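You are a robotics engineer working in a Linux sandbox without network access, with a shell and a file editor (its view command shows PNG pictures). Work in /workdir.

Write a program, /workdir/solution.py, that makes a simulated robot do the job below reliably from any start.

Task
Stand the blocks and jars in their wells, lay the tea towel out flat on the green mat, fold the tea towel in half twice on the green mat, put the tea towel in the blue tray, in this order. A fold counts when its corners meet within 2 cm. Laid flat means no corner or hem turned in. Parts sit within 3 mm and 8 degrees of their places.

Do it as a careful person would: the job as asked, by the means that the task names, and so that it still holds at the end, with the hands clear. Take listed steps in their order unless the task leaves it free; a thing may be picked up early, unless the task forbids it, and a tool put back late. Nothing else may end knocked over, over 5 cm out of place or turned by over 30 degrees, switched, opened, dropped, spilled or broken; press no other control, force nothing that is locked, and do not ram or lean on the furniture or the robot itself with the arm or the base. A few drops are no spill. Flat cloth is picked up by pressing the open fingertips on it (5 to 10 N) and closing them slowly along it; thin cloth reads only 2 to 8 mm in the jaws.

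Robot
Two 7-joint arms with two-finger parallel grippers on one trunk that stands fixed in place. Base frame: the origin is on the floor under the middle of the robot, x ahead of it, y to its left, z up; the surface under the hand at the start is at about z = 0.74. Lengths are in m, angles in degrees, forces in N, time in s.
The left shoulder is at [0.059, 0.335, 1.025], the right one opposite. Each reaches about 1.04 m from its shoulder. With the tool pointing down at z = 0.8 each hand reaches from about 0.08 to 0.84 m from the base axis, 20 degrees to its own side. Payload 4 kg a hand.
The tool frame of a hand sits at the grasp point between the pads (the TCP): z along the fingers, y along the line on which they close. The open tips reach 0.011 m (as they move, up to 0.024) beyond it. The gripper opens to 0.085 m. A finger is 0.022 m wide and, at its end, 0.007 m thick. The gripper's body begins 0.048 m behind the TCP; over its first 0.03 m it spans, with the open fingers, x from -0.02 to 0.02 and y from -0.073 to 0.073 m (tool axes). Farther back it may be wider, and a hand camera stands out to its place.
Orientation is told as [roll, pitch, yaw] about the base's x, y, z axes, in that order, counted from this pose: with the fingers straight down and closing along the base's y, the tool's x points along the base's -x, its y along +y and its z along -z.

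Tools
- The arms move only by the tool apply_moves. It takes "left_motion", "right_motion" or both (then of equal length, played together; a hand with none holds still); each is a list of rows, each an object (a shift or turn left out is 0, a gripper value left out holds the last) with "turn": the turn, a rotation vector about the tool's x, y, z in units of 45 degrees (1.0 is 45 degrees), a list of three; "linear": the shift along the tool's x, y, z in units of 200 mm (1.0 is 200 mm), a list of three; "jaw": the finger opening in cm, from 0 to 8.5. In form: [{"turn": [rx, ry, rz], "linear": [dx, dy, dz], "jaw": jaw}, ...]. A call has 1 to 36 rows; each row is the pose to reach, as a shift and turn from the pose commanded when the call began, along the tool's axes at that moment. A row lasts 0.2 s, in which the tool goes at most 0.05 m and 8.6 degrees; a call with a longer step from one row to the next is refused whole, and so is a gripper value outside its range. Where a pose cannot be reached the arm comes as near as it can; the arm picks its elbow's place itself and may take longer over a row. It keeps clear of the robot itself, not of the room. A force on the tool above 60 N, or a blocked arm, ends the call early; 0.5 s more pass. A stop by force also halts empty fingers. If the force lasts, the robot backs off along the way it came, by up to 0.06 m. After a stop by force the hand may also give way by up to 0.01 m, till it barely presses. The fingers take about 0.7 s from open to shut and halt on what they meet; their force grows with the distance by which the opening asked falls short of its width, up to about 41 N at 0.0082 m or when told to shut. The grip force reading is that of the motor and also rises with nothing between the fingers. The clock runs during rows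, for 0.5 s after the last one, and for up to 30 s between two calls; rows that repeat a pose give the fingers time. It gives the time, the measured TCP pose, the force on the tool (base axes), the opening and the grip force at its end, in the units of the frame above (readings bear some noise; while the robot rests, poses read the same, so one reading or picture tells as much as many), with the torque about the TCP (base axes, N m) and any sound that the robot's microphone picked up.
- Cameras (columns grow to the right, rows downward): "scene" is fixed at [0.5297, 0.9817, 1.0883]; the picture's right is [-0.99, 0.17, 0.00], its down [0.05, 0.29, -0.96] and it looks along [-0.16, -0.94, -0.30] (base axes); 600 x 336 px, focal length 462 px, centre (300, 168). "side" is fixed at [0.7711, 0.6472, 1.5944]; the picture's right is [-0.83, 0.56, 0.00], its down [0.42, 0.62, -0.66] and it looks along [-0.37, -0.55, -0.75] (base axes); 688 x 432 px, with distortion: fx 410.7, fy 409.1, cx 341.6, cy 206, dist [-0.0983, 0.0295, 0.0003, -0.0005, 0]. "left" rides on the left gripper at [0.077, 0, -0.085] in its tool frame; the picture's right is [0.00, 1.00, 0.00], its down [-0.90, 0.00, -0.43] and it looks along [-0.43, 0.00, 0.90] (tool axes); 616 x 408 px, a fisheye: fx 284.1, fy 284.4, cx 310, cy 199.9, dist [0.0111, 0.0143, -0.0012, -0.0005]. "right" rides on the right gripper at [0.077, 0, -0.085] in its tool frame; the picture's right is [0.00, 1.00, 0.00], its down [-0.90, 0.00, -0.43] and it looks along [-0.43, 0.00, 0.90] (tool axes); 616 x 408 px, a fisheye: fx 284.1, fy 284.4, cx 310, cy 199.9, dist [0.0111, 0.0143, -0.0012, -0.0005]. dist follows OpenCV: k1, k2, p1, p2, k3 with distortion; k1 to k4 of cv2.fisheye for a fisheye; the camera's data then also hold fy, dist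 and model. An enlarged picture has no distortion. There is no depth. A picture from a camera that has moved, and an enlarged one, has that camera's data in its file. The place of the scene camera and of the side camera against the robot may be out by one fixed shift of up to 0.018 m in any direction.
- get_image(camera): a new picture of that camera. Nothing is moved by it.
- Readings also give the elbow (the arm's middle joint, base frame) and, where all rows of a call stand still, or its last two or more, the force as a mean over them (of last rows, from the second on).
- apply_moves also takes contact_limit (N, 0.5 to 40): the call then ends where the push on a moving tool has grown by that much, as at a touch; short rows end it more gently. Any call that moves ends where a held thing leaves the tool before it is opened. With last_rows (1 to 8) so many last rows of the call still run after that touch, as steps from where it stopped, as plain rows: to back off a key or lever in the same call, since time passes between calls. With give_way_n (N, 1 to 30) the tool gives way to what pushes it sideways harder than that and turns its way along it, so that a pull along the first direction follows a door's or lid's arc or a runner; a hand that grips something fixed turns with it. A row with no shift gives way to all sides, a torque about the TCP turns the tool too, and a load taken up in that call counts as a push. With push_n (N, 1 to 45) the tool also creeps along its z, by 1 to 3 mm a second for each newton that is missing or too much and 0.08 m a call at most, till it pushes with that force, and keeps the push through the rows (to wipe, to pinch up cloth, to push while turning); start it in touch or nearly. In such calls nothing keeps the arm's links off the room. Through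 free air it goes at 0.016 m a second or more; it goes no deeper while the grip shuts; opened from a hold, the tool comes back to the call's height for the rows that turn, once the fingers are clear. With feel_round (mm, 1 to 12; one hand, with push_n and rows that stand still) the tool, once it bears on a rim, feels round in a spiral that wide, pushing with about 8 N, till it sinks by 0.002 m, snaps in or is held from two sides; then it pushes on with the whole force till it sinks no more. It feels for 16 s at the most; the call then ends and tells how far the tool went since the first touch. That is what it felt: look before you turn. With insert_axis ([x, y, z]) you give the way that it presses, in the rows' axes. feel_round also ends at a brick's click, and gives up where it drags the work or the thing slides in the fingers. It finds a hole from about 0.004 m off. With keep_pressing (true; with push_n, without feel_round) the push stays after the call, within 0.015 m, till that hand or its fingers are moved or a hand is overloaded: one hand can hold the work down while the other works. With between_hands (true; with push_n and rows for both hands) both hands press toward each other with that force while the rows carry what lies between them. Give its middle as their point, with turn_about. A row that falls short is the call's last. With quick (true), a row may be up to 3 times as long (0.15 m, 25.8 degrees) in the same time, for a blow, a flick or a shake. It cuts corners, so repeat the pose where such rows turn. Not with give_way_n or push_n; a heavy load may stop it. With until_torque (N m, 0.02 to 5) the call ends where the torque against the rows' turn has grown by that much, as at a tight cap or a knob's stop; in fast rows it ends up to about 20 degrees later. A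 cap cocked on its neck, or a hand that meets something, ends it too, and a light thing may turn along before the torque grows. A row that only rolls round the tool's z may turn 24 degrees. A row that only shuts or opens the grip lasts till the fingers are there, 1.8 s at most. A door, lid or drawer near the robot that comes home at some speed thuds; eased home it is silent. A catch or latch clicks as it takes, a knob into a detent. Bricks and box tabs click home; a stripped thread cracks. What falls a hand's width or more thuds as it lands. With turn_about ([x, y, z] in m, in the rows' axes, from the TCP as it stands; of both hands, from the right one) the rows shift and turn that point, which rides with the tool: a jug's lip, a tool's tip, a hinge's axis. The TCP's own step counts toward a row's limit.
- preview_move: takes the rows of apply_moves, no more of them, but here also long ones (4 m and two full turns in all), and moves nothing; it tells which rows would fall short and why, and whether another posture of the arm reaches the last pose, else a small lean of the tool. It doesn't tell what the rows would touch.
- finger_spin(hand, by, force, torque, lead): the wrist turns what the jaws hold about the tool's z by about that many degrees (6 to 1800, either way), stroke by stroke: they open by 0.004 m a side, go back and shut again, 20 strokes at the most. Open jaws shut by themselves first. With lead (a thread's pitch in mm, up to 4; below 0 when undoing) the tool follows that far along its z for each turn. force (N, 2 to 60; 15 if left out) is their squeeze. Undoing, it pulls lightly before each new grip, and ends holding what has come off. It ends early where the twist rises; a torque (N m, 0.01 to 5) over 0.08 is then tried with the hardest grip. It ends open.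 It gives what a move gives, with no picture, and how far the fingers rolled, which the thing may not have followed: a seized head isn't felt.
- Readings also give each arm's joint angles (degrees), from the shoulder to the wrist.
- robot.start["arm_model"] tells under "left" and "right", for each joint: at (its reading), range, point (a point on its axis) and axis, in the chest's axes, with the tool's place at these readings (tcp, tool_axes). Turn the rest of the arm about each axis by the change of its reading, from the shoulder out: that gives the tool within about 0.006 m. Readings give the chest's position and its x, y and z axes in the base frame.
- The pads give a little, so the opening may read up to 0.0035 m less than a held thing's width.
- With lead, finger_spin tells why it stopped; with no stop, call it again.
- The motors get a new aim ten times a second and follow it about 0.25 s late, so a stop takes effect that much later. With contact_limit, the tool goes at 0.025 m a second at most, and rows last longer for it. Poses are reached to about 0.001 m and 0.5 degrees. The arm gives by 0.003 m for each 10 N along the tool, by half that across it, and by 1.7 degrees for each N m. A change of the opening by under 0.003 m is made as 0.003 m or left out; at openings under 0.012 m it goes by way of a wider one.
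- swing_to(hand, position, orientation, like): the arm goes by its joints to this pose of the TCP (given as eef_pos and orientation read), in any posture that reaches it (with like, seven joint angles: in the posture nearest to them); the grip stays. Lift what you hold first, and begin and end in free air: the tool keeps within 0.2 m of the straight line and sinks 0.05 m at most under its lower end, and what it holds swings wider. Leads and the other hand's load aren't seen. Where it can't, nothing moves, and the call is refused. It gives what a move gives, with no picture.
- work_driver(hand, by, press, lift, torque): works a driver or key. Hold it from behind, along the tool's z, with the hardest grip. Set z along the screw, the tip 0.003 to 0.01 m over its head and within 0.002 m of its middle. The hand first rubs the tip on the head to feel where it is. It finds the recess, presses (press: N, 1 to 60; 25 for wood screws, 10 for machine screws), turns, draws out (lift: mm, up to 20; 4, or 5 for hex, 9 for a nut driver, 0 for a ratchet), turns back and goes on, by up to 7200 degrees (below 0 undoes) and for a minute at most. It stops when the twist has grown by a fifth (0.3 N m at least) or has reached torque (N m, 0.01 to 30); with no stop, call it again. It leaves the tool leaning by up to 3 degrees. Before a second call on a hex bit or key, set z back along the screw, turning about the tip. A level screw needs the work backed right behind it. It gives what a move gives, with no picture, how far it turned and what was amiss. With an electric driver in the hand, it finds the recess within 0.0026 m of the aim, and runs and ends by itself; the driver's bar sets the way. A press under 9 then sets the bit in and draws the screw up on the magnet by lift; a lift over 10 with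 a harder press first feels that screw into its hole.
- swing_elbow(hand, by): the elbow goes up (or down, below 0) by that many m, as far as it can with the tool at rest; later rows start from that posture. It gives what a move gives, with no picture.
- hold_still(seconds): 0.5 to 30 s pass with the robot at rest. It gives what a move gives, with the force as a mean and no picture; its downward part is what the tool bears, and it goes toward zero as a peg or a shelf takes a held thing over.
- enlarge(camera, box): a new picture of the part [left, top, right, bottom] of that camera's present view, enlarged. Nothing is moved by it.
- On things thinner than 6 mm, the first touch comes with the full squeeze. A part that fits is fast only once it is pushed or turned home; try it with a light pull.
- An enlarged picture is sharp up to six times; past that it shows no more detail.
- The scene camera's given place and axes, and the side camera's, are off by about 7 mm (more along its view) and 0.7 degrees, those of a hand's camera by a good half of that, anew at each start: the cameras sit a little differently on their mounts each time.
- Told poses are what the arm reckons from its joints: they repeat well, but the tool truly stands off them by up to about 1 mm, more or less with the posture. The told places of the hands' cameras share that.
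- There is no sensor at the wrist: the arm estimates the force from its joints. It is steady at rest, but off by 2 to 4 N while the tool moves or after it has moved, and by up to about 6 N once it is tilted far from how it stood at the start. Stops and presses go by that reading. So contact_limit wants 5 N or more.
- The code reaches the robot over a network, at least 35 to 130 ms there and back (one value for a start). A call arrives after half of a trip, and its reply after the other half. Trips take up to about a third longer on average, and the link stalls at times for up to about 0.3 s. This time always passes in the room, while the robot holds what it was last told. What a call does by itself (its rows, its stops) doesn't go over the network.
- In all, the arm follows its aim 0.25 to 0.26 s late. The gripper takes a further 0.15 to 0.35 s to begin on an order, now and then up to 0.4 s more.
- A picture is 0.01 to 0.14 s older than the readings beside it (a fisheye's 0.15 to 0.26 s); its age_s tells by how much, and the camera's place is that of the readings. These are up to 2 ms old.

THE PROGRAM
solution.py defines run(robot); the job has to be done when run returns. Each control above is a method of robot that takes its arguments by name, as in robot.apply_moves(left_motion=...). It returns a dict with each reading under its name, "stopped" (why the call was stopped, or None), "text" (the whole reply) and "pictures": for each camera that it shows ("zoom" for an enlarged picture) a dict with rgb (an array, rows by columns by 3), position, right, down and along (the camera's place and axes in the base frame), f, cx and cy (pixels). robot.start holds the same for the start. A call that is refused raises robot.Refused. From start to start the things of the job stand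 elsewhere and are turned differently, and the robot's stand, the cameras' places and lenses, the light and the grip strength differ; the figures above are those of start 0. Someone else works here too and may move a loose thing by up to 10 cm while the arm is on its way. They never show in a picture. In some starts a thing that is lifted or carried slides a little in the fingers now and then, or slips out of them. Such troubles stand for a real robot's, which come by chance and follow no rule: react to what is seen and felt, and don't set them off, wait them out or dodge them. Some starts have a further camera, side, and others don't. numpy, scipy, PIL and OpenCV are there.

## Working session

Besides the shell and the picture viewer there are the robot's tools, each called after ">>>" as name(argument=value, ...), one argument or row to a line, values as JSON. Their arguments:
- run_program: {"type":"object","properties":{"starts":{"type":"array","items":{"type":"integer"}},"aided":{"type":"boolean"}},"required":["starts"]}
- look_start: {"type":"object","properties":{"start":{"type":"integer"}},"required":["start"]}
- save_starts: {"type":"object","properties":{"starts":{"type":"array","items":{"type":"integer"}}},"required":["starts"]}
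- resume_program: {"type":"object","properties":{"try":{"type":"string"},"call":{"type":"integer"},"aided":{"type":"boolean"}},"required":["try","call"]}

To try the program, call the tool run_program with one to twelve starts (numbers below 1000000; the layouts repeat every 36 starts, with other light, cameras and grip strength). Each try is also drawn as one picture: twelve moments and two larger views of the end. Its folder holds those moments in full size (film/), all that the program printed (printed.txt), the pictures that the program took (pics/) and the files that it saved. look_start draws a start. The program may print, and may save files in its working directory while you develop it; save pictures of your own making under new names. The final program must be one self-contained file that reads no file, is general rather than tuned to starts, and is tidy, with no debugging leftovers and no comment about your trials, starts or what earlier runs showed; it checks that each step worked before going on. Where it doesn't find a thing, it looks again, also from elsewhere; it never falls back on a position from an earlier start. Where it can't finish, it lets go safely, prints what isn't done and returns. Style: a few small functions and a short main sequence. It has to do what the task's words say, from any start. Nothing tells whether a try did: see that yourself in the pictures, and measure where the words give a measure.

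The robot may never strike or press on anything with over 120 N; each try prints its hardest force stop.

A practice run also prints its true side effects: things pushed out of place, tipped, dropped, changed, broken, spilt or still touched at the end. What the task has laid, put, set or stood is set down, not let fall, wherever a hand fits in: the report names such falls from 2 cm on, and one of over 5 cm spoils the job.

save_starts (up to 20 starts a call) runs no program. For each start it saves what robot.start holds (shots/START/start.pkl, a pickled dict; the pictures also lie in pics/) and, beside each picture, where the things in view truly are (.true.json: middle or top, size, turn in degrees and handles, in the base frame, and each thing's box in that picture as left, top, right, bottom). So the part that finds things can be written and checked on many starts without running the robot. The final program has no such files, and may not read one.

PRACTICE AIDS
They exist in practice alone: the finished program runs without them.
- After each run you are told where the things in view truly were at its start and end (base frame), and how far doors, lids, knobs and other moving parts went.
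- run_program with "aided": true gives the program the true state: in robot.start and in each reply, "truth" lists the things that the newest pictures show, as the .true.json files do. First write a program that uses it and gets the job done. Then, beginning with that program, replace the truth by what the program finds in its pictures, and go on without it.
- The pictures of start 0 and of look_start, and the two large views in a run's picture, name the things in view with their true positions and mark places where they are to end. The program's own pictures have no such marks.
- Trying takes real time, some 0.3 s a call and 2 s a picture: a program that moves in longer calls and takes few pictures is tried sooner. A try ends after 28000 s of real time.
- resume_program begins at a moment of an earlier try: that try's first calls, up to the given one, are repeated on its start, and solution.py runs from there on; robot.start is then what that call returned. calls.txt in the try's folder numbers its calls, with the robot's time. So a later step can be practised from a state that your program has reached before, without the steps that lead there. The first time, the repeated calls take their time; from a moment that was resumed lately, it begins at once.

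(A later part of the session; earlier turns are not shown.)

View /workdir/v/m.png

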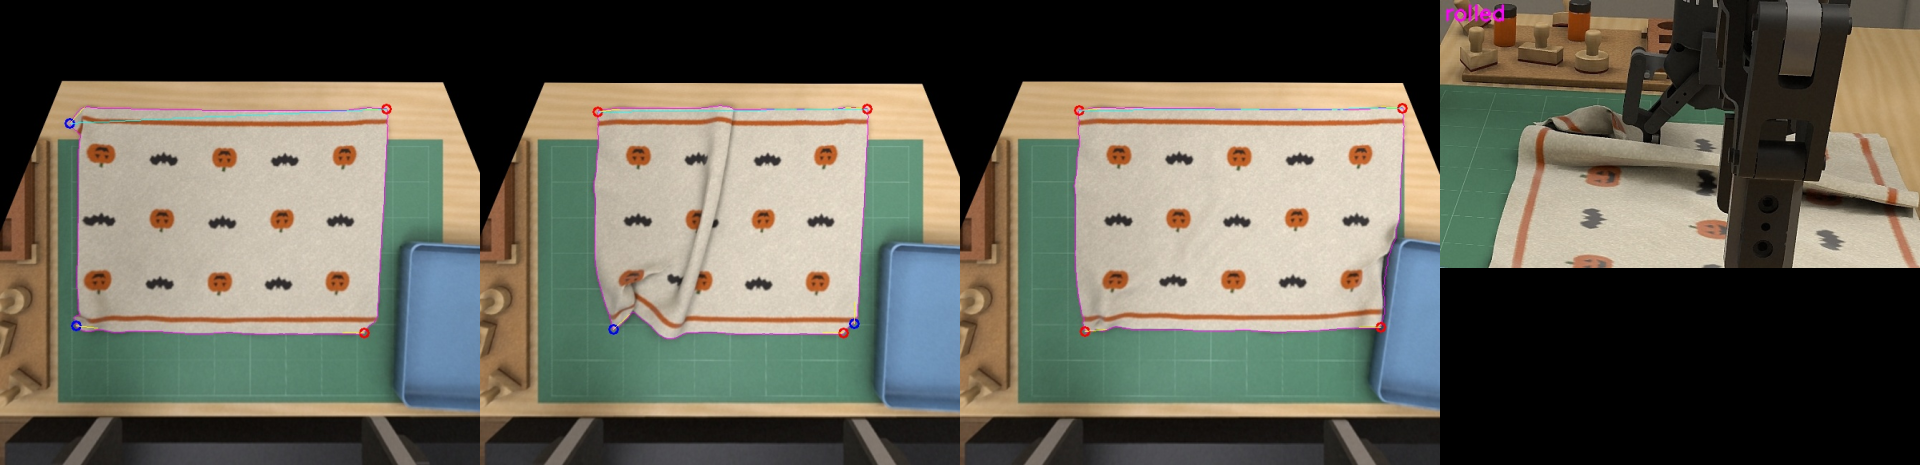

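```bash
cd /workdir; wc src/*.py; cat src/towel.py
```

```text
   247   1266  10827 src/core.py
    99    435   7152 src/dev.py
   107    595   6063 src/dev0.py
    14     27    721 src/e1.py
     6     26    595 src/e10.py
    13     34    554 src/e11.py
    30    124   2093 src/e12.py
    36    121   2582 src/e13.py
    12     25    616 src/e14.py
    42    103   2724 src/e15.py
     7     17    313 src/e16.py
    23     72   1388 src/e17.py
     6     18    280 src/e18.py
    14     38    924 src/e19.py
    28     70   1771 src/e2.py
    43    129   2554 src/e3.py
     8     31    432 src/e4.py
    17     59    783 src/e5.py
    10     28    474 src/e6.py
    14     61    834 src/e7.py
    32    102   2033 src/e8.py
    13     37    592 src/e9.py
    19     76    760 src/main.py
    32    125   2013 src/off.py
   291   1610  14853 src/parts.py
   332   2197  18376 src/seeing.py
   855   5484  47292 src/towel.py
   257   1360  12025 src/vision.py
    20     93   1518 src/x.py
   115    377   8376 src/xlib.py
  2742  14740 151518 total


# ---------------------------------------------------------------- seeing the towel

TOWEL_LONG, TOWEL_SHORT = 0.456, 0.316
ONCE_FOLDED, TWICE_FOLDED = (TOWEL_LONG / 2, TOWEL_SHORT), (TOWEL_LONG / 2, TOWEL_SHORT / 2)
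STRIPE_INSET = 0.019
TRAY_SIZE, TRAY_FLOOR, TRAY_TOP = np.array([0.215, 0.28]), 0.744, 0.77
PRINT_PITCH = np.array([0.0845, 0.088])
PRINT = np.array(list(product(range(-2, 3), range(-1, 2)))) * PRINT_PITCH


@dataclass
class Tip:
    """A point of the towel's outline. At a true corner `hem` runs along the striped hem and `side` down the other."""
    place: np.ndarray
    hem: np.ndarray
    side: np.ndarray
    likeness: float

    @property
    def is_corner(self):
        return self.likeness > 0.75


@dataclass
class Hem:
    """A long hem of the spread towel: its left and right ends, the spot where most cloth is missing, and how much."""
    ends: tuple
    worst: np.ndarray
    fault: float

    @property
    def middle(self):
        return (self.ends[0].place + self.ends[1].place) / 2

    @property
    def length(self):
        return np.linalg.norm(self.ends[0].place - self.ends[1].place)

    @property
    def outward(self):
        return -unit(self.ends[0].side + self.ends[1].side)


def cloth_colours(rgb, view):
    """Which of a view's colours are the towel's orange, and which its pale ground; glare on the table is paler too."""
    red, blue = tints(rgb)
    glare = rgb[..., 1] > 250 * view.gain[1]
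    return (red > 0.75) & (blue < -0.1), (red > 0.22) & (blue > 0.06 * glare) & (rgb[..., 1] > 10)


class Towel:
    """The towel as seen from above."""

    def __init__(self, view, mat, spot, z=TABLE_Z + 0.002):
        self.top = top = TopView(view, spot + 0.06 * mat.ahead, (0.68, 0.80), z)
        rgb, local = cv2.GaussianBlur(top.rgb, (0, 0), 0.8), mat.local(top.xy)
        on_table = top.clear & (local[..., 0] > -MAT_SIZE[0] / 2 - 0.02) & (local[..., 1] < MAT_SIZE[1] / 2 + 0.008)
        self.orange, pale = (colour & on_table for colour in cloth_colours(rgb, view))
        self.mask = ndimage.binary_fill_holes(largest(opened(~opened(~(pale | self.orange), 5), 5)))
        self.area = self.mask.sum() * 1e-6
        if self.area < 0.006:
            raise Trouble("the towel is not in view")
        self.orange &= self.mask
        self.dark = self.mask & (rgb[..., 1] < 0.5 * np.median(rgb[self.mask, 1]))
        self.rim = top.place(outline(self.mask))
        self.middle = top.xy[self.mask].mean(0)
        self.is_cut_off = ndimage.binary_dilation(self.mask, iterations=6)[~top.clear].any()
        self.motifs = self.find_motifs()
        self.own, self.seen = self.place_motifs()
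        self.tips = list(self.find_tips(22, 125))
        self.tips += [tip for tip in self.find_tips(50, 120)
                      if all(np.linalg.norm(tip.place - other.place) > 0.035 for other in self.tips)]
        self.corners = [tip for tip in self.tips if tip.is_corner]
        self.hems = [self.hem_by_print(row) for row in (-1, 1) if len(self.own)]

    def find_tips(self, arm, widest):
        """The points at which the outline, taken `arm` millimetres to either side, makes an angle under `widest`."""
        run = np.concatenate([[0], np.cumsum(np.linalg.norm(np.diff(self.rim, axis=0), axis=1))])
        rim = np.column_stack([np.interp(np.arange(0, run[-1], 0.001), run, self.rim[:, k]) for k in (0, 1)])
        rim = ndimage.gaussian_filter1d(rim, 1.0, axis=0, mode="wrap")
        on, back = (np.roll(rim, -steps, axis=0) - rim for steps in (arm, -arm))
        angle = np.degrees(np.arctan2(on[:, 1] * back[:, 0] - on[:, 0] * back[:, 1], (on * back).sum(1))) % 360
        for i in np.flatnonzero((angle == ndimage.minimum_filter1d(angle, 35, mode="wrap")) & (angle < widest)):
            sides = [unit(rim[(i + (arm + 8) * way) % len(rim)] - rim[(i + (arm - 16) * way) % len(rim)]) for way in (1, -1)]
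            options = [Tip(rim[i], hem, side, self.corner_likeness(rim[i], hem, side))
                       for hem, side in (sides, sides[::-1])]
            yield max(options, key=lambda tip: tip.likeness)

    def corner_likeness(self, place, hem, side):
        """Near 1 for a right angle with the stripe along `hem`; more if the print is in its place, less if too near."""
        def orange(along, inward):
            return self.top.read(self.orange, place + along[:, None, None] * hem + inward[:, None] * side)
        along = np.linspace(0.005, 0.035, 11)
        stripe = orange(along, STRIPE_INSET + np.linspace(-0.004, 0.004, 9)).max(1).mean()
        stray = orange(along, np.array([0.006, 0.033])).mean()
        pumpkin = orange(np.linspace(0.05, 0.075, 6), np.linspace(0.06, 0.085, 6)).mean()
        too_near = orange(np.linspace(0.004, 0.026, 6), np.linspace(0.055, 0.085, 6)).mean()
        return stripe - stray - 2 * max(abs(hem @ side) - 0.25, 0) + 0.3 * min(pumpkin, 0.5) - min(3 * too_near, 0.5)

    def find_motifs(self):
        """The middles of the printed pumpkins and bats."""
        labels, _ = ndimage.label(ndimage.binary_fill_holes(self.orange | self.dark))
        spots = [self.top.xy[box][labels[box] == i + 1] for i, box in enumerate(ndimage.find_objects(labels))]
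        return np.array([spot.mean(0) for spot in spots if len(spot) > 120 and np.ptp(spot, axis=0).max() < 0.05
                         and np.linalg.eigvalsh(np.cov(spot.T))[0] > 0.0026 ** 2]).reshape(-1, 2)

    def frame(self):
        """The middle of the smallest rectangle round the towel and the direction of its side nearest to y."""
        middle, _, angle = cv2.minAreaRect(np.float32(self.rim * 1000))
        return np.array(middle) / 1000, direction(wrap(angle, 90) + 90)

    def nearest(self, point):
        """The point of the outline that is nearest to the given one."""
        return self.rim[np.argmin(np.linalg.norm(self.rim - point, axis=1))]

    def covers(self, point):
        return self.top.read(self.mask, point[None])[0] > 0.5

    def edge(self, start, way):
        """Where the cloth ends, going from a point on it."""
        line = start + np.arange(0, 0.5, 0.0005)[:, None] * way
        return line[np.argmax(self.top.read(self.mask, line) < 0.5)]

    def stripe_along(self, corner, end):
        """The share of the way from a corner to the other end of its hem on which the stripe shows."""
        inward = left_of(unit(end - corner.place))
        inward *= np.sign(inward @ corner.side)
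        band = np.linspace(corner.place, end, 40)[:, None] + np.linspace(-0.02, 0.05, 36)[:, None] * inward
        return self.top.read(self.orange, band).max(1).mean()

    def long_hem(self, tips):
        """The two ends of a striped hem that lies on top, one of them a true corner; None if there is none."""
        found = []
        for corner, tip in product(tips, repeat=2):
            length, way = np.linalg.norm(tip.place - corner.place), unit(tip.place - corner.place)
            if corner.is_corner and 0.34 < length < TOWEL_LONG + 0.03 and way @ corner.hem > 0.88:
                inward = left_of(way) * np.sign(left_of(way) @ corner.side)
                if not (tip.is_corner and tip.hem @ way < -0.8 and tip.side @ inward > 0):
                    tip = Tip(tip.place, -way, inward, 0.0)
                stripe = self.stripe_along(corner, tip.place)
                if stripe > 0.75 and (tip.is_corner or length > 0.38):
                    found.append((stripe + 0.5 * tip.is_corner + 3 * min(length, 0.45), corner, tip))
        return max(found, key=lambda entry: entry[0])[1:] if found else None

    def ear(self, held, outward):
        """On the towel laid double along its diagonal, the corner whose long hem runs on top to the held one."""
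        tips = [tip for tip in self.tips if 0.3 < np.linalg.norm(held - tip.place) < 0.48 and (tip.place - held) @ outward > 0.06
                and tip.likeness > 0.5 and tip.hem @ unit(held - tip.place) > 0.8
                and self.stripe_along(tip, tip.place + 0.75 * (held - tip.place)) > 0.7]
        return max(tips, key=lambda tip: tip.likeness, default=None)

    def is_folded_to(self, size, slack):
        """Whether the outline is a full rectangle of about that size, so that no layer sticks out or is turned in."""
        box = cv2.minAreaRect(np.float32(self.rim * 1000))
        excess = np.sort(box[1]) / 1000 - np.sort(size)
        gaps = [np.linalg.norm(self.nearest(corner) - corner) for corner in cv2.boxPoints(box) / 1000]
        log('shape', excess * 1000, np.array(gaps).round(3) * 1000, self.area / np.prod(size))
        return (np.abs(excess).max() < slack + 0.004 and max(gaps) < slack
                and (size == ONCE_FOLDED or np.linalg.norm(self.top_corner()[1]) < slack))

    def top_corner(self):
        """On the twice folded towel: the top layer's corner, found by its print, and the way from it to the outline's."""
        if not len(self.motifs):
            raise Trouble("the towel's print does not show")
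        line = self.frame()[1]
        outward, pumpkin = left_of(line), self.motifs[np.argmax(self.motifs @ (line + left_of(line) / 2))]
        scan = pumpkin + 0.04 * line + np.arange(0, 0.09, 0.001)[:, None] * outward
        stripe = scan[np.argmax(self.top.read(self.orange, scan) > 0.5)] + 0.002 * outward
        axes = np.array([line, outward])
        own = np.array([pumpkin @ line + TOWEL_LONG / 2 - 2 * PRINT_PITCH[0], stripe @ outward + STRIPE_INSET])
        rim = self.rim @ axes.T
        distances = np.linalg.norm(rim - own, axis=1)
        gap = rim[distances < max(0.03, distances.min() + 0.02)].max(0) - own
        log('gap', gap * 1000)
        return own @ axes, gap @ axes

    def place_motifs(self):
        """Where the motifs belong on the flat towel and where they are seen; none unless most show, in order."""
        bats = self.motifs[self.top.read(ndimage.maximum_filter(self.orange, 15), self.motifs) < 0.5]
        if len(self.motifs) < 9 or not len(bats) or self.area < 0.72 * TOWEL_LONG * TOWEL_SHORT:
            return PRINT[:0], PRINT[:0]
        middle, line = self.frame()
        offsets = self.motifs - min(bats, key=lambda bat: np.linalg.norm(bat - middle))
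        distances = cdist(PRINT, offsets @ np.column_stack([line, -left_of(line)]), "chebyshev")
        found = distances.min(1) < 0.038
        own, seen = PRINT[found], self.motifs[distances.argmin(1)[found]]
        in_order = len(own) >= max(9, len(self.motifs) - 1) and np.abs(pdist(seen) - pdist(own))[pdist(own) < 0.1].max() < 0.02
        return (own, seen) if in_order else (PRINT[:0], PRINT[:0])

    def shear(self):
        """Above 0 if the spread towel's print is drawn out toward the far left corner, below 0 if toward the far right."""
        fit = np.linalg.lstsq(np.insert(self.own, 2, 1, axis=1), self.seen)[0]
        return unit(fit[0]) @ unit(fit[1])

    def is_flatter_than(self, other):
        faults = [sum(hem.fault for hem in towel.hems) if towel.hems else np.inf for towel in (self, other)]
        return faults[0] < faults[1] - 0.005 or self.area > 1.012 * other.area

    def hem_by_print(self, row):
        """The near or the far hem, judged by where the print says it should be."""
        own, seen = self.own, self.seen

        def edge_point(spot):
            """Where a spot of the towel's edge should lie, going by the motifs near it, and the towel's axes there."""
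            weights = np.exp(-np.linalg.norm(own - spot, axis=1, keepdims=True) / 0.06)
            fit = np.linalg.lstsq(weights * np.insert(own - spot, 2, 1, axis=1), weights * seen)[0]
            nearest = np.argmin(np.linalg.norm(own - spot, axis=1))
            axes = np.array([unit(fit[0]), unit(fit[1])])
            return seen[nearest] + (spot - own[nearest]) @ axes, axes

        def missing(point):
            return 0.0 if self.covers(point) else np.linalg.norm(self.nearest(point) - point)

        half = np.array([TOWEL_LONG, row * TOWEL_SHORT]) / 2
        spots = [half * (share, 1) for share in np.linspace(-1, 1, 11)] + [half * (end, share) for end in (1, -1) for share in (0, 0.5)]
        ends, faults = [], [(missing(point), point) for point, _ in map(edge_point, spots)]
        for end in (1, -1):
            corner, axes = edge_point(half * (end, 1))
            inward = -end * axes[0], -row * axes[1]
            ends.append(Tip(self.nearest(corner - 0.02 * sum(inward)), *inward, 1.0))
            if all(np.linalg.norm(tip.place - corner) > 0.02 for tip in self.corners):
                faults.append((max(missing(corner), 0.0125), corner))
        fault, worst = max(faults, key=lambda entry: entry[0])
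        return Hem(tuple(ends), worst, fault)


def is_tray_blue(rgb):
    red, blue = tints(rgb)
    return (blue > 0.27) & (red < 0.25) & (rgb[..., 2] > 50)


def tray_in(view, spot):
    """The tray, if the view shows its far rim from end to end."""
    top = TopView(view, spot, (0.7, 0.7), TRAY_TOP)
    points = top.xy[largest(opened(is_tray_blue(cv2.GaussianBlur(top.rgb, (0, 0), 1.0)), 5))]
    if len(points) < 3000:
        return None
    square = Frame(np.zeros(2), wrap(cv2.minAreaRect(np.float32(points) * 1000)[2], 90))
    ahead, left = square.local(points).T
    tray = Frame(square.place(ahead.max() - TRAY_SIZE[0] / 2, (left.min() + left.max()) / 2), square.turn)
    log('TRAY', tray.middle, tray.turn, np.ptp(ahead), np.ptp(left))
    return tray if abs(np.ptp(left) - TRAY_SIZE[1]) < 0.02 else None


def tray_shift(view, tray):
    """How far the tray has moved, from a view in which cloth and fingers hide much of it."""
    top = TopView(view, tray.middle, (0.56, 0.56), TRAY_TOP)
    rgb, shifts = cv2.GaussianBlur(top.rgb, (0, 0), 1.0), top.xy - tray.middle
    bare = (tints(rgb)[1] < 0.1) & ~np.any(cloth_colours(rgb, view), axis=0)
    evidence = top.clear * (np.float32(is_tray_blue(rgb)) - bare)
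    covered = cv2.filter2D(evidence, -1, np.float32((np.abs(tray.local(top.xy)) < TRAY_SIZE / 2).all(2)), borderType=cv2.BORDER_CONSTANT)
    shift = shifts.reshape(-1, 2)[np.argmax(covered - 25000 * np.linalg.norm(shifts, axis=2))]
< truncated lines 287-635 >
... for (hand, press), shift in zip(presses.items(), shifts):
            here, goal = self.arms.pose(hand), self.touch_pose(hand, replace(press, middle=press.middle + shift))
            paths[hand] = [here.toward(replace(goal, yaw=here.yaw, jaw=None), share) for share in shares]
        self.arms.play(paths, push_n=5)
        self.rise(0.06)

    def is_on_bed(self, hem):
        return hem.length > TOWEL_LONG - 0.01 and all(
            (np.abs(self.mat.local(tip.place)) < MAT_SIZE / 2 - 0.002).all() and abs(self.bed.local(tip.place)[1]) < TOWEL_LONG / 2 + 0.014
            for tip in hem.ends)

    def can_lay_by(self, ends):
        return bool(ends) and self.can_reach(dict(zip(HANDS, map(corner_pinch, ends))))

    def next_step(self, towel, done):
        """Names what the towel needs next to lie flat on the mat, with the action for it; None if it lies so."""
        hems = sorted(towel.hems, key=lambda hem: hem.fault)
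        fault = hems[1].fault if hems else np.inf
        laid = next((step for step in reversed(done) if step in LAYINGS), None)
        slides, wipes, misses = (count_since(done, LAYINGS, step) for step in ("slide", "wipe", "miss"))
        mishaps, lays = count_since(done, ("slide", *LAYINGS), "mishap"), count_since(done, ["pull"], *LAYINGS)
        allowed = 0.013 if done.count("turn") > 4 else 0.012 if slides > 2 else 0.009
        if fault < allowed and len(towel.seen) == len(PRINT) and all(map(self.is_on_bed, hems)):
            # Sheared this way, the lower layer of the first fold juts out by about what it loses round the second.
            log('shear', towel.shear() * 456)
            if towel.shear() < 0.007 or done.count("turn") > 2 or mishaps:
                return None
            return "turn", lambda: self.lay_by_hem(*hems[0].ends, turn_over=True)
        if hems and laid == "turn":
            hem = min(hems, key=lambda hem: hem.outward @ self.led)
            if 0.013 < hem.fault < 0.065 and misses < 2 and wipes < 6 and not mishaps:
                return "wipe", lambda: self.wipe(towel, hem)
            if self.can_lay_by(hem.ends) and mishaps < 2:
                return "relay", lambda: self.lay_by_hem(*hem.ends)
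        may_slide = hems and slides + mishaps - wipes < (5 if fault < max(allowed, 0.012) else 2 if fault < 0.026 and not misses else 0)
        if laid == "relay" and 0.012 < fault < 0.065 and not may_slide and misses < 1 + bool(wipes) and wipes < 6 and not mishaps:
            return "wipe", lambda: self.wipe(towel, hems[1])
        if may_slide:
            return "slide", lambda: self.slide(max(hems, key=lambda hem: hem.fault + max(map(np.linalg.norm, self.shifts_for(hem)))))
        tips = [tip for tip in towel.tips if self.mat.local(tip.place)[0] > -0.202]
        ends = hems[0].ends if hems and hems[0].fault < 0.02 else towel.long_hem(tips) or ()
        ends = sorted(ends, key=lambda tip: -tip.place @ self.mat.left)
        if self.can_lay_by(ends) and towel.area > 0.06 and lays < 7 and mishaps < 2:
            return "turn" if misses else "relay" if hems else "lay", lambda: self.lay_by_hem(*ends, turn_over=bool(misses))
        holds = self.holds_on(towel, tips)
        return "pull", lambda: self.pull_out(*holds[mishaps // 2 % len(holds)])

    def flatten(self):
        done, towel = [], self.survey()
        while step := self.next_step(towel, done):
            if len(done) >= VAR['steps']:
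                raise Trouble("the towel does not lie flat")
            name, action = step
            try:
                action()
            except Trouble as trouble:
                print(f"Trying again: {trouble}.")
                log('TROUBLE', trouble)
                name = "mishap"
                self.put_down()
            before, towel = towel, self.survey()
            done.append("miss" if name == "wipe" and not towel.is_flatter_than(before) else name)
            log('==', done[-1])
        return towel

    def put_down(self):
        """After a mishap, lowers onto the mat whatever cloth the hands still hold, and lets go."""
        poses = {hand: self.arms.pose(hand) for hand in HANDS if 0.0009 < self.arms.width(hand) < 0.015}
        for hand in HANDS:
            if hand not in poses:
                self.arms.set_jaws({hand: 0.035})
                park(self.arms, hand)
        middle = np.mean([pose.pos for pose in poses.values()] or [np.zeros(3)], axis=0)
        if middle[2] > TOUCH_Z + 0.03:
            path = at(self.bed.place(-0.04), max(middle[2], 0.95)), at(self.bed.place(0.08), TOUCH_Z + 0.015)
            self.arms.move({hand: [reachable(hand, Pose(point + at(pose.pos - middle, 0), pose.yaw)) for point in path]
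                            for hand, pose in poses.items()}, step=0.025)
        if poses:
            self.release(poses)

    def check_fold(self, size):
        towel = self.survey()
        dbg_rel(self, 'checked')
        if not towel.is_folded_to(size, 0.024 if size == ONCE_FOLDED else 0.03):
            raise Trouble("the corners of a fold do not meet")
        return towel

    def fold_across(self, towel):
        """Pinches both long hems at their middles, lifts the towel so that it hangs double and lays it down."""
        near, centre, far = towel.seen[towel.own[:, 0] == 0]
        way, across, pinches = -self.mat.left, unit(far - near), {}
        # On a far mat both hands lean alike, which keeps the near one clear of the far one's arm.
        lean = across * np.degrees(np.arcsin(max(centre[0] - 0.46, 0) / HAND_LENGTH))
        for hand, motif in (("left", far), ("right", near)):
            outward = unit(motif - centre)
            # A leaning fingertip touches with its rear corner, which belongs close to the hem.
            inset = 0.015 - np.clip(0.002 * lean @ outward, 0, 0.008)
            pinches[hand] = Pinch(towel.edge(motif, outward) - inset * outward - VAR['bias'] * way, left_of(across), width=VAR['w1'], lean=lean)
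        self.pinch(pinches, 10)
        dbg_1(self, 'pinched')
        self.rise(0.26)
        dbg_1(self, 'hang')
        crease = max(-TOWEL_LONG / 4 - self.mat.middle[1], 0.02 - MAT_SIZE[1] / 2, self.tray_edge + 0.045)
        self.drape(self.mat.place(np.clip(0.48 - self.mat.middle[0], -0.01, 0.02), crease), way, self.mat.ahead, 0.222, 0.32,
                   lean=lean, lead=0.08)
        dbg_1(self, 'laid')
        self.release()
        return self.check_fold(ONCE_FOLDED)

    def shift(self, by):
        self.arms.go({hand: reachable(hand, self.arms.pose(hand).moved(by)) for hand in HANDS}, step=0.012)

    def is_left_behind(self, hand, outward):
        """Whether cloth still lies on the mat where the fingers have just peeled an edge up."""
        below = self.arms.pose(hand).pos[:2]
        spots = [at(below + out * outward + SIDE[hand] * aside * self.mat.left, TABLE_Z)
                 for out, aside in product(np.linspace(0.038, 0.056, 7), np.linspace(-0.026, 0.004, 11))]
        view = self.eyes[hand].picture(spots[0], 20)
        pixels = view.project(np.array(spots))
        colours = sample(cv2.GaussianBlur(view.rgb, (0, 0), 1.5), pixels[sample(view.clear, pixels) > 0.5])
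        dbg_spots(self, view, pixels)
        log('behind', hand, len(colours), np.any(cloth_colours(colours, view), axis=0).sum(), self.arms.width(hand))
        return np.any(cloth_colours(colours, view), axis=0).sum() > 0.3 * max(len(colours), 10)

    def lay_edge(self, outward, hands=HANDS, gathered=PINCH):
        """Lets the gathered edge spring open, pins it with one finger of each hand and sweeps the other over it."""
        poses = {hand: self.arms.pose(hand) for hand in hands}
        dbg_x(self, 'down')
        self.arms.play({hand: [pose.moved(at(outward * VAR['out'] * share, 0), jaw=0.08 * share) for share in OPENING]
                        for hand, pose in poses.items()})
        dbg_x(self, 'open')
        self.rise(0.045, hands)
        dbg_x(self, 'off')
        self.sweep({hand: stroke(pose.pos[:2] + 0.007 * outward, outward, pose.yaw, 4) for hand, pose in poses.items()},
                   (gathered + 0.005) / 0.014)
        dbg_x(self, 'ironed')

    def lift_far_edge(self, towel):
        """Peels up both layers of the far edge, and tries again if one stays behind; gives the towel as it lay."""
        for attempt in range(5):
            pinches = pinches_on_far_edge(towel)
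            outward = -pinches["right"].way
            self.pinch(pinches, 13)
            dbg_x(self, 'pinched', 0.06)
            self.shift(at(-0.035 * outward, 0.05))
            is_loose = attempt < 2 and self.arms.width("left") > pinches["left"].thickest
            if not any([self.is_left_behind(hand, outward) for hand in HANDS]) and not is_loose:
                return towel
            dbg_x(self, 'missed')
            self.shift(at(0.04 * outward, -0.034))
            self.lay_edge(outward)
            towel = self.check_fold(ONCE_FOLDED)
        raise Trouble("the layers of the towel could not be picked up together")

    def fold_again(self, towel):
        """Takes the far edge of the once folded towel over in an arc and lays it on the near edge."""
        towel = self.lift_far_edge(towel)
        (middle, line), paths = towel.frame(), {}
        near, far = (towel.edge(middle + end * 0.13 * left_of(line), line) for end in (1, -1))
        outward = unit(near - far)
        log('skew', heading(outward) - heading(left_of(line)))
        for hand in HANDS:
            pose = self.arms.pose(hand)
            # The upper layers creep toward the closed end when the towel is drawn along, so they start a little ahead.
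            end = towel.edge(pose.pos[:2], outward) - (PINCH - VAR['over']) * outward + 0.001 * line
            lean = pose.lean - (pose.lean @ outward) * outward
            paths[hand] = [reachable(hand, Pose(at(end - back * outward, TOUCH_Z + height), pose.yaw, lean)) for back, height in ARC]
        self.arms.go(paths, step=0.015)
        self.check_hold(HANDS)
        self.lay_edge(outward)
        return self.check_fold(TWICE_FOLDED)

    def take_closed_end(self, towel):
        """Pinches all four layers at the closed end, anew if the grip is too thick; gives the towel's line and the pinch."""
        park(self.arms, "left")
        for aside, width in END_PINCHES:
            middle, line = towel.frame()
            pinch = edge_pinch(towel.edge(middle + aside * left_of(line), -line), line, -180, width, 0.0094)
            self.pinch({"right": pinch}, int(width / 0.0037))
            log('END', aside, width, self.arms.width("right") * 1000); dbg_x(self, 'T pinched', 0.05)
            if self.arms.width("right") < 0.0098 or (aside, width) == END_PINCHES[-1]:
                return line, aside, width
            self.rise(0.015, ["right"])
            self.lay_edge(-line, ["right"], width)
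            towel = self.look("right", middle)

    def along_tray(self, stations, aside, yaw):
        """Takes the right hand through stations along the tray, each with its height and the lean of the fingers."""
        self.arms.go({"right": [reachable("right", Pose(at(self.tray.place(-aside, left), TOUCH_Z + height), yaw, -self.tray.left * lean))
                                for left, height, lean in stations]}, step=0.012)
        self.check_hold(["right"])

    def into_tray(self, towel):
        """Draws the folded towel steeply over the rim by its closed end, and lays that end on the opposite rim.

        The hand leans with the rising cloth; otherwise the bend in the jaws would open and draw the top layer back."""
        line, aside, width = self.take_closed_end(towel)
        self.rise(0.04, ["right"])
        here = self.arms.pose("right")
        yaw, start = here.yaw + wrap(heading(self.tray.left) - heading(line)), self.tray.local(here.pos[:2])[1]
        self.along_tray(((start - 0.04, 0.085, 12), (0.135, 0.125, 27)), aside / 2, yaw)
        dbg_x(self, 'T rim')
        shift = tray_shift(self.eyes["right"].picture(self.arms.pose("right").pos, 60), self.tray)
        if np.linalg.norm(shift) > 0.012:
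            self.tray = Frame(self.tray.middle + shift, self.tray.turn)
        self.along_tray(((0.135, 0.125, 27), (0.10, 0.15, 35), (0.01, 0.15, 40)), aside / 2, yaw)
        dbg_x(self, 'T mid', 0.1, 0.78)
        self.along_tray(((width - 0.136, 0.11, 35), (width - 0.186, 0.075, 20), (width - 0.196, 0.05, 5)), aside / 2, yaw)
        dbg_x(self, 'T down')
        self.arms.play({"right": [self.arms.pose("right").moved(at(-0.012 * share * self.tray.left, 0), jaw=0.08 * share)
                                  for share in OPENING]})
        self.rise(0.05, ["right"])
        dbg_x(self, 'T off')
        self.tray = self.find_tray()
        towel = self.look("right", self.tray.middle, TRAY_FLOOR + 0.008)
        for _ in range(2):
            self.slide_home(towel)
            towel = self.look("right", self.tray.middle, TRAY_FLOOR + 0.008)
            dbg_rel(self, 'T home')
            if max(map(self.gap_to_tray, towel.rim)) < 0.01 and not 0.011 < towel.top_corner()[1] @ self.tray.left < 0.035:
                break
        if max(map(self.gap_to_tray, towel.rim)) > 0.01 or not towel.is_folded_to(TWICE_FOLDED, 0.025):
            raise Trouble("the towel does not lie folded in the tray")

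    def slide_home(self, towel):
        """Presses on the towel near its corners and slides it up to the tray's end wall, which evens up the layers."""
        near, far = (towel.rim[np.argmax(towel.rim @ (self.tray.left + end * self.tray.ahead))] for end in (-1, 1))
        across, behind = unit(far - near), towel.top_corner()[1] @ self.tray.left
        press = Pinch((near + far) / 2 - 0.07 * left_of(across), across, width=0.07)
        self.touch_down({"right": press})
        here, end = self.arms.pose("right"), 0.132 + (min(behind, 0.02) if 0.008 < behind < 0.035 else -0.01)
        goal = here.moved(at(self.tray.place(0, end - 0.07) - press.middle, 0), yaw=here.yaw + wrap(self.tray.turn - heading(across)))
        self.arms.play({"right": [here.toward(goal, share) for share in (0, 0, *np.linspace(0, 1, 24))]}, push_n=4)
        self.rise(0.06, ["right"])

    def finish(self):
        """Flattens, folds and puts away the towel, and begins again from flat if a later step goes wrong."""
        for attempts_left in range(VAR['tries'])[::-1]:
            try:
                towel = self.flatten()
                log('== FLAT')
                towel = self.fold_across(towel)
                log('== FOLD1')
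                towel = self.fold_again(towel)
                log('== FOLD2')
                self.tray = self.find_tray()
                return self.into_tray(towel)
            except Trouble as trouble:
                log('TROUBLE', trouble)
                self.put_down()
                if not attempts_left:
                    raise
                print(f"Trying again: {trouble}.")
```

```bash
cd /workdir; cat src/core.py; cat src/main.py; cat bx.sh
```

```text
"""Seat the printing blocks and ink jars, then flatten the tea towel, fold it twice and put it in the tray."""
from dataclasses import dataclass, field, replace
from itertools import product, takewhile

import cv2
import numpy as np
from scipy import ndimage
from scipy.optimize import least_squares
from scipy.spatial.distance import cdist, pdist
from scipy.spatial.transform import Rotation

HANDS = ("left", "right")
SIDE = {"left": 1, "right": -1}
OTHER = {"left": "right", "right": "left"}
SHOULDER = {"left": np.array([0.06, 0.33, 1.025]), "right": np.array([0.06, -0.33, 1.025])}
UPPER_ARM, FOREARM, HAND_LENGTH = 0.4208, 0.3143, 0.3095
FINGERS_DOWN = np.diag([-1.0, 1.0, -1.0])
UP = np.array([0.0, 0.0, 1.0])
TABLE_Z = 0.74
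FREE_Z = 0.90
WIDE = 0.085


class Trouble(Exception):
    """A step did not work out."""


# ---------------------------------------------------------------- geometry

def unit(v):
    return np.asarray(v, float) / max(np.linalg.norm(v), 1e-12)


def heading(v):
    return float(np.degrees(np.arctan2(v[1], v[0])))


def direction(degrees):
    return np.array([np.cos(np.radians(degrees)), np.sin(np.radians(degrees))])


def left_of(v):
    return np.array([-v[1], v[0]])


def at(xy, z):
    return np.array([xy[0], xy[1], z])


def wrap(angle, period=360.0):
    return (angle + period / 2) % period - period / 2


def turn(rotation_vector):
    return Rotation.from_rotvec(rotation_vector).as_matrix()


def about_z(degrees):
    return turn(UP * np.radians(degrees))


def leaning(lean):
    """The turn that swings the downward direction toward `lean` (x, y), by its length in degrees."""
    return turn(np.radians([lean[1], -lean[0], 0.0]))


def lean_of(downward):
    return unit(downward[:2]) * np.degrees(np.arccos(np.clip(-unit(downward)[2], -1, 1)))


# ---------------------------------------------------------------- the arms

@dataclass
class Pose:
    """A tool pose. The yaw is not wrapped, so a move between two poses winds the wrist the intended way."""
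    pos: np.ndarray
    yaw: float
    lean: np.ndarray = field(default_factory=lambda: np.zeros(2))
    jaw: float = None

    @property
    def axes(self):
        return leaning(self.lean) @ about_z(self.yaw) @ FINGERS_DOWN

    def moved(self, shift, **changes):
        return replace(self, pos=self.pos + shift, **changes)

    def toward(self, other, share):
        return Pose(self.pos + (other.pos - self.pos) * share, self.yaw + (other.yaw - self.yaw) * share,
                    self.lean + (other.lean - self.lean) * share, other.jaw)


def pose_from(pos, axes, near_yaw):
    lean = lean_of(axes[:, 2])
    yaw = heading((leaning(lean).T @ axes @ FINGERS_DOWN)[:, 0])
    return Pose(np.array(pos, float), near_yaw + wrap(yaw - near_yaw), lean)


def easy_yaw(hand, pos, yaw, period=180.0, near=None):
    """Of the yaws equal to `yaw` modulo `period`, one well inside the wrist's range (the nearest to `near`)."""
    middle = heading(np.asarray(pos)[:2] - SHOULDER[hand][:2]) - 180
    options = middle + wrap(yaw - middle, period) + period * np.arange(-6, 7)
    options = options[np.abs(options - middle) <= max(150, period / 2)]
    return float(options[np.argmin(np.abs(options - (middle if near is None else near)))])


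def posture(hand, pose):
    """The wrist's distance from the shoulder and rough joint angles for a pose, with the elbow up."""
    to_wrist = pose.pos - HAND_LENGTH * pose.axes[:, 2] - SHOULDER[hand]
    span, azimuth = np.linalg.norm(to_wrist), heading(to_wrist)
    shoulder_angle, wrist_angle = (np.degrees(np.arccos(np.clip((a * a + span * span - b * b) / (2 * a * span), -1, 1)))
                                   for a, b in ((UPPER_ARM, FOREARM), (FOREARM, UPPER_ARM)))
    upper_arm = np.degrees(np.arccos(to_wrist[2] / span)) - shoulder_angle
    elbow = shoulder_angle + wrist_angle
    forearm = at(direction(azimuth) * np.sin(np.radians(upper_arm + elbow)), np.cos(np.radians(upper_arm + elbow)))
    wrist = np.degrees(np.arccos(np.clip(forearm @ pose.axes[:, 2], -1, 1)))
    return span, [-SIDE[hand] * azimuth, upper_arm, 0.0, elbow, 0.0, wrist, SIDE[hand] * (azimuth - 180 - pose.yaw)]


def arm_margin(hand, pose):
    """How far, roughly in degrees, the joints stay from their awkward ends; below 0 the pose is out of easy reach."""
    span, joints = posture(hand, pose)
    return min((0.712 - span) * 400, (span - 0.262) * 400, joints[1] - 6, 112 - joints[5])


def reachable(hand, pose, way=None):
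    """The pose, with the fingers leaning as far as its reach needs: along `way`, or else in line with the shoulder."""
    way = unit((pose.pos - SHOULDER[hand])[:2] if way is None else way)
    options = (replace(pose, lean=pose.lean + way * extra) for extra in sorted(range(-50, 62), key=abs))
    return max(options, key=lambda option: min(arm_margin(hand, option), 0))


def tip_reach(opening):
    """How far the fingertips reach beyond the tool's point."""
    return 0.025 - 0.014 * (opening / WIDE) ** 2.6


def hand_boxes(pose, opening):
    """The corners of boxes round the two pads, the two fingers, the gripper's body and its camera."""
    tip, half = tip_reach(opening), opening / 2
    spans = [((-0.0115, 0.0115), (side * half, side * (half + 0.008)), (tip - 0.04, tip)) for side in (1, -1)]
    spans += [((-0.013, 0.013), (side * half, side * (half + 0.022)), (tip - 0.07, tip - 0.022)) for side in (1, -1)]
    spans += [((-0.035, 0.035), (-0.06, 0.06), (-0.16, -0.05)), ((0.05, 0.105), (-0.03, 0.03), (-0.13, -0.07))]
    return np.array([list(product(*span)) for span in spans]) @ pose.axes.T + pose.pos


class Arms:
    """The robot with its latest readings, driven by poses in the base frame."""

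    def __init__(self, robot):
        self.robot = robot
        self.reading = robot.start
        self.yaw = {hand: 0.0 for hand in HANDS}

    def pose(self, hand):
        axes = Rotation.from_euler("xyz", self.reading[hand + "_orientation"], degrees=True).as_matrix()
        return pose_from(self.reading[hand + "_eef_pos"], axes @ FINGERS_DOWN, self.yaw[hand])

    def width(self, hand):
        return self.reading[hand + "_width"]

    def force(self, hand):
        return np.array(self.reading[hand + "_ft_force"])

    def rest(self, seconds=0.5):
        self.reading = self.robot.hold_still(seconds=seconds)

    def play(self, paths, **options):
        """Runs one call of rows through the given poses; tells why it was stopped, if it was."""
        motions = {}
        for hand, path in paths.items():
            start = self.pose(hand)
            motions[hand + "_motion"] = [self.row(start, pose) for pose in path]
        try:
            self.reading = self.robot.apply_moves(**motions, **options)
        except self.robot.Refused as refusal:
            raise Trouble(f"a move was refused ({refusal})")
        for hand, path in paths.items():
            self.yaw[hand] = min(path, key=lambda pose: np.linalg.norm(pose.axes - self.pose(hand).axes)).yaw
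        return self.reading["stopped"]

    @staticmethod
    def row(start, pose):
        row = {"linear": (start.axes.T @ (pose.pos - start.pos) / 0.2).tolist(),
               "turn": (Rotation.from_matrix(start.axes.T @ pose.axes).as_rotvec() / (np.pi / 4)).tolist()}
        if pose.jaw is not None:
            row["jaw"] = float(np.clip(pose.jaw, 0, WIDE) * 100)
        return row

    def move(self, goals, step=0.045, **options):
        """Takes each hand through its poses in step with the other; tells why it was stopped, if it was."""
        legs = {hand: [self.pose(hand)] + (goal if isinstance(goal, list) else [goal]) for hand, goal in goals.items()}
        paths = {hand: [] for hand in legs}
        for i in range(1, max(map(len, legs.values()))):
            ends = {hand: (leg[min(i, len(leg)) - 1], leg[min(i, len(leg) - 1)]) for hand, leg in legs.items()}
            count = max(self.rows_between(a, b, step) for a, b in ends.values())
            for hand, (a, b) in ends.items():
                paths[hand] += [a.toward(b, (k + 1) / count) for k in range(count)]
        total = len(next(iter(paths.values())))
        size = int(np.ceil(total / np.ceil(total / 36)))
        for first in range(0, total, size):
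            part = {hand: path[first:first + size] for hand, path in paths.items()}
            stopped = self.play(part, **options)
            if stopped:
                return stopped
            if any(self.rows_between(self.pose(hand), path[-1], 0.012, 4.0) > 1 for hand, path in part.items()):
                return "fell short"
        return None

    @staticmethod
    def rows_between(a, b, step, degrees=8.2):
        angle = np.hypot(b.yaw - a.yaw, np.linalg.norm(b.lean - a.lean))
        stretch = 1 + 0.3 * np.sin(np.radians(max(np.linalg.norm(a.lean), np.linalg.norm(b.lean)) / 2))
        return max(1, int(np.ceil(np.linalg.norm(b.pos - a.pos) / step)), int(np.ceil(angle * stretch / degrees)))

    def go(self, goals, **options):
        """A move that has to arrive."""
        stopped = self.move(goals, **options)
        if stopped == "fell short" or (stopped and "left the tool" in stopped and all(self.width(hand) > 0.03 for hand in goals)):
            last = {hand: goal[-1] if isinstance(goal, list) else goal for hand, goal in goals.items()}
            stopped = self.move({hand: [reachable(hand, self.pose(hand)), goal] for hand, goal in last.items()}, **options)
        if stopped:
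            raise Trouble(f"the arm did not arrive ({stopped})")

    def swing(self, hand, pose):
        """Takes a hand through free air to a pose, joint by joint, and leaves its elbow up."""
        angles = Rotation.from_matrix(pose.axes @ FINGERS_DOWN).as_euler("xyz", degrees=True)
        try:
            self.reading = self.robot.swing_to(hand=hand, position=pose.pos.tolist(), orientation=angles.tolist(),
                                               like=[float(angle) for angle in posture(hand, pose)[1]])
        except self.robot.Refused:
            return self.go({hand: pose})
        self.yaw[hand] = pose.yaw
        if self.reading["stopped"]:
            raise Trouble(f"the arm did not arrive ({self.reading['stopped']})")

    def travel(self, hand, pose):
        """Takes a hand up, across in free air and down to a pose."""
        here = self.pose(hand)
        if here.pos[2] < FREE_Z - 0.01:
            self.go({hand: reachable(hand, replace(here, pos=at(here.pos, FREE_Z)))})
        self.swing(hand, reachable(hand, replace(pose, pos=at(pose.pos, max(pose.pos[2], FREE_Z)))))
        if pose.pos[2] < FREE_Z or (pose.jaw is not None and abs(pose.jaw - self.width(hand)) > 0.003):
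            self.go({hand: pose})

    def set_jaws(self, widths):
        self.play({hand: [replace(self.pose(hand), jaw=width)] * 2 for hand, width in widths.items()})


# ---------------------------------------------------------------- the job

def run(robot):
    arms, to_do = Arms(robot), {"the blocks and jars": "not begun", "the tea towel": "not begun"}
    try:
        eyes, mat = set_up_eyes(arms)
        for job, do in zip(list(to_do), (lambda: PartsWork(arms, eyes[HAND], mat).fill_wells(), lambda: TowelWork(arms, eyes, mat).finish())):
            try:
                do()
                del to_do[job]
            except Trouble as trouble:
                to_do[job] = trouble
        for hand in HANDS:
            park(arms, hand)
    except Trouble as trouble:
        print(f"Stopped: {trouble}.")
    print("\n".join(f"Not done: {job} ({reason})." for job, reason in to_do.items()) or "The job is done.")
cd /workdir; cat src/{core,vision,seeing,parts,towel,dev,xlib,$1}.py > solution.py; python3 /tmp/names.py solution.py | head -1
```

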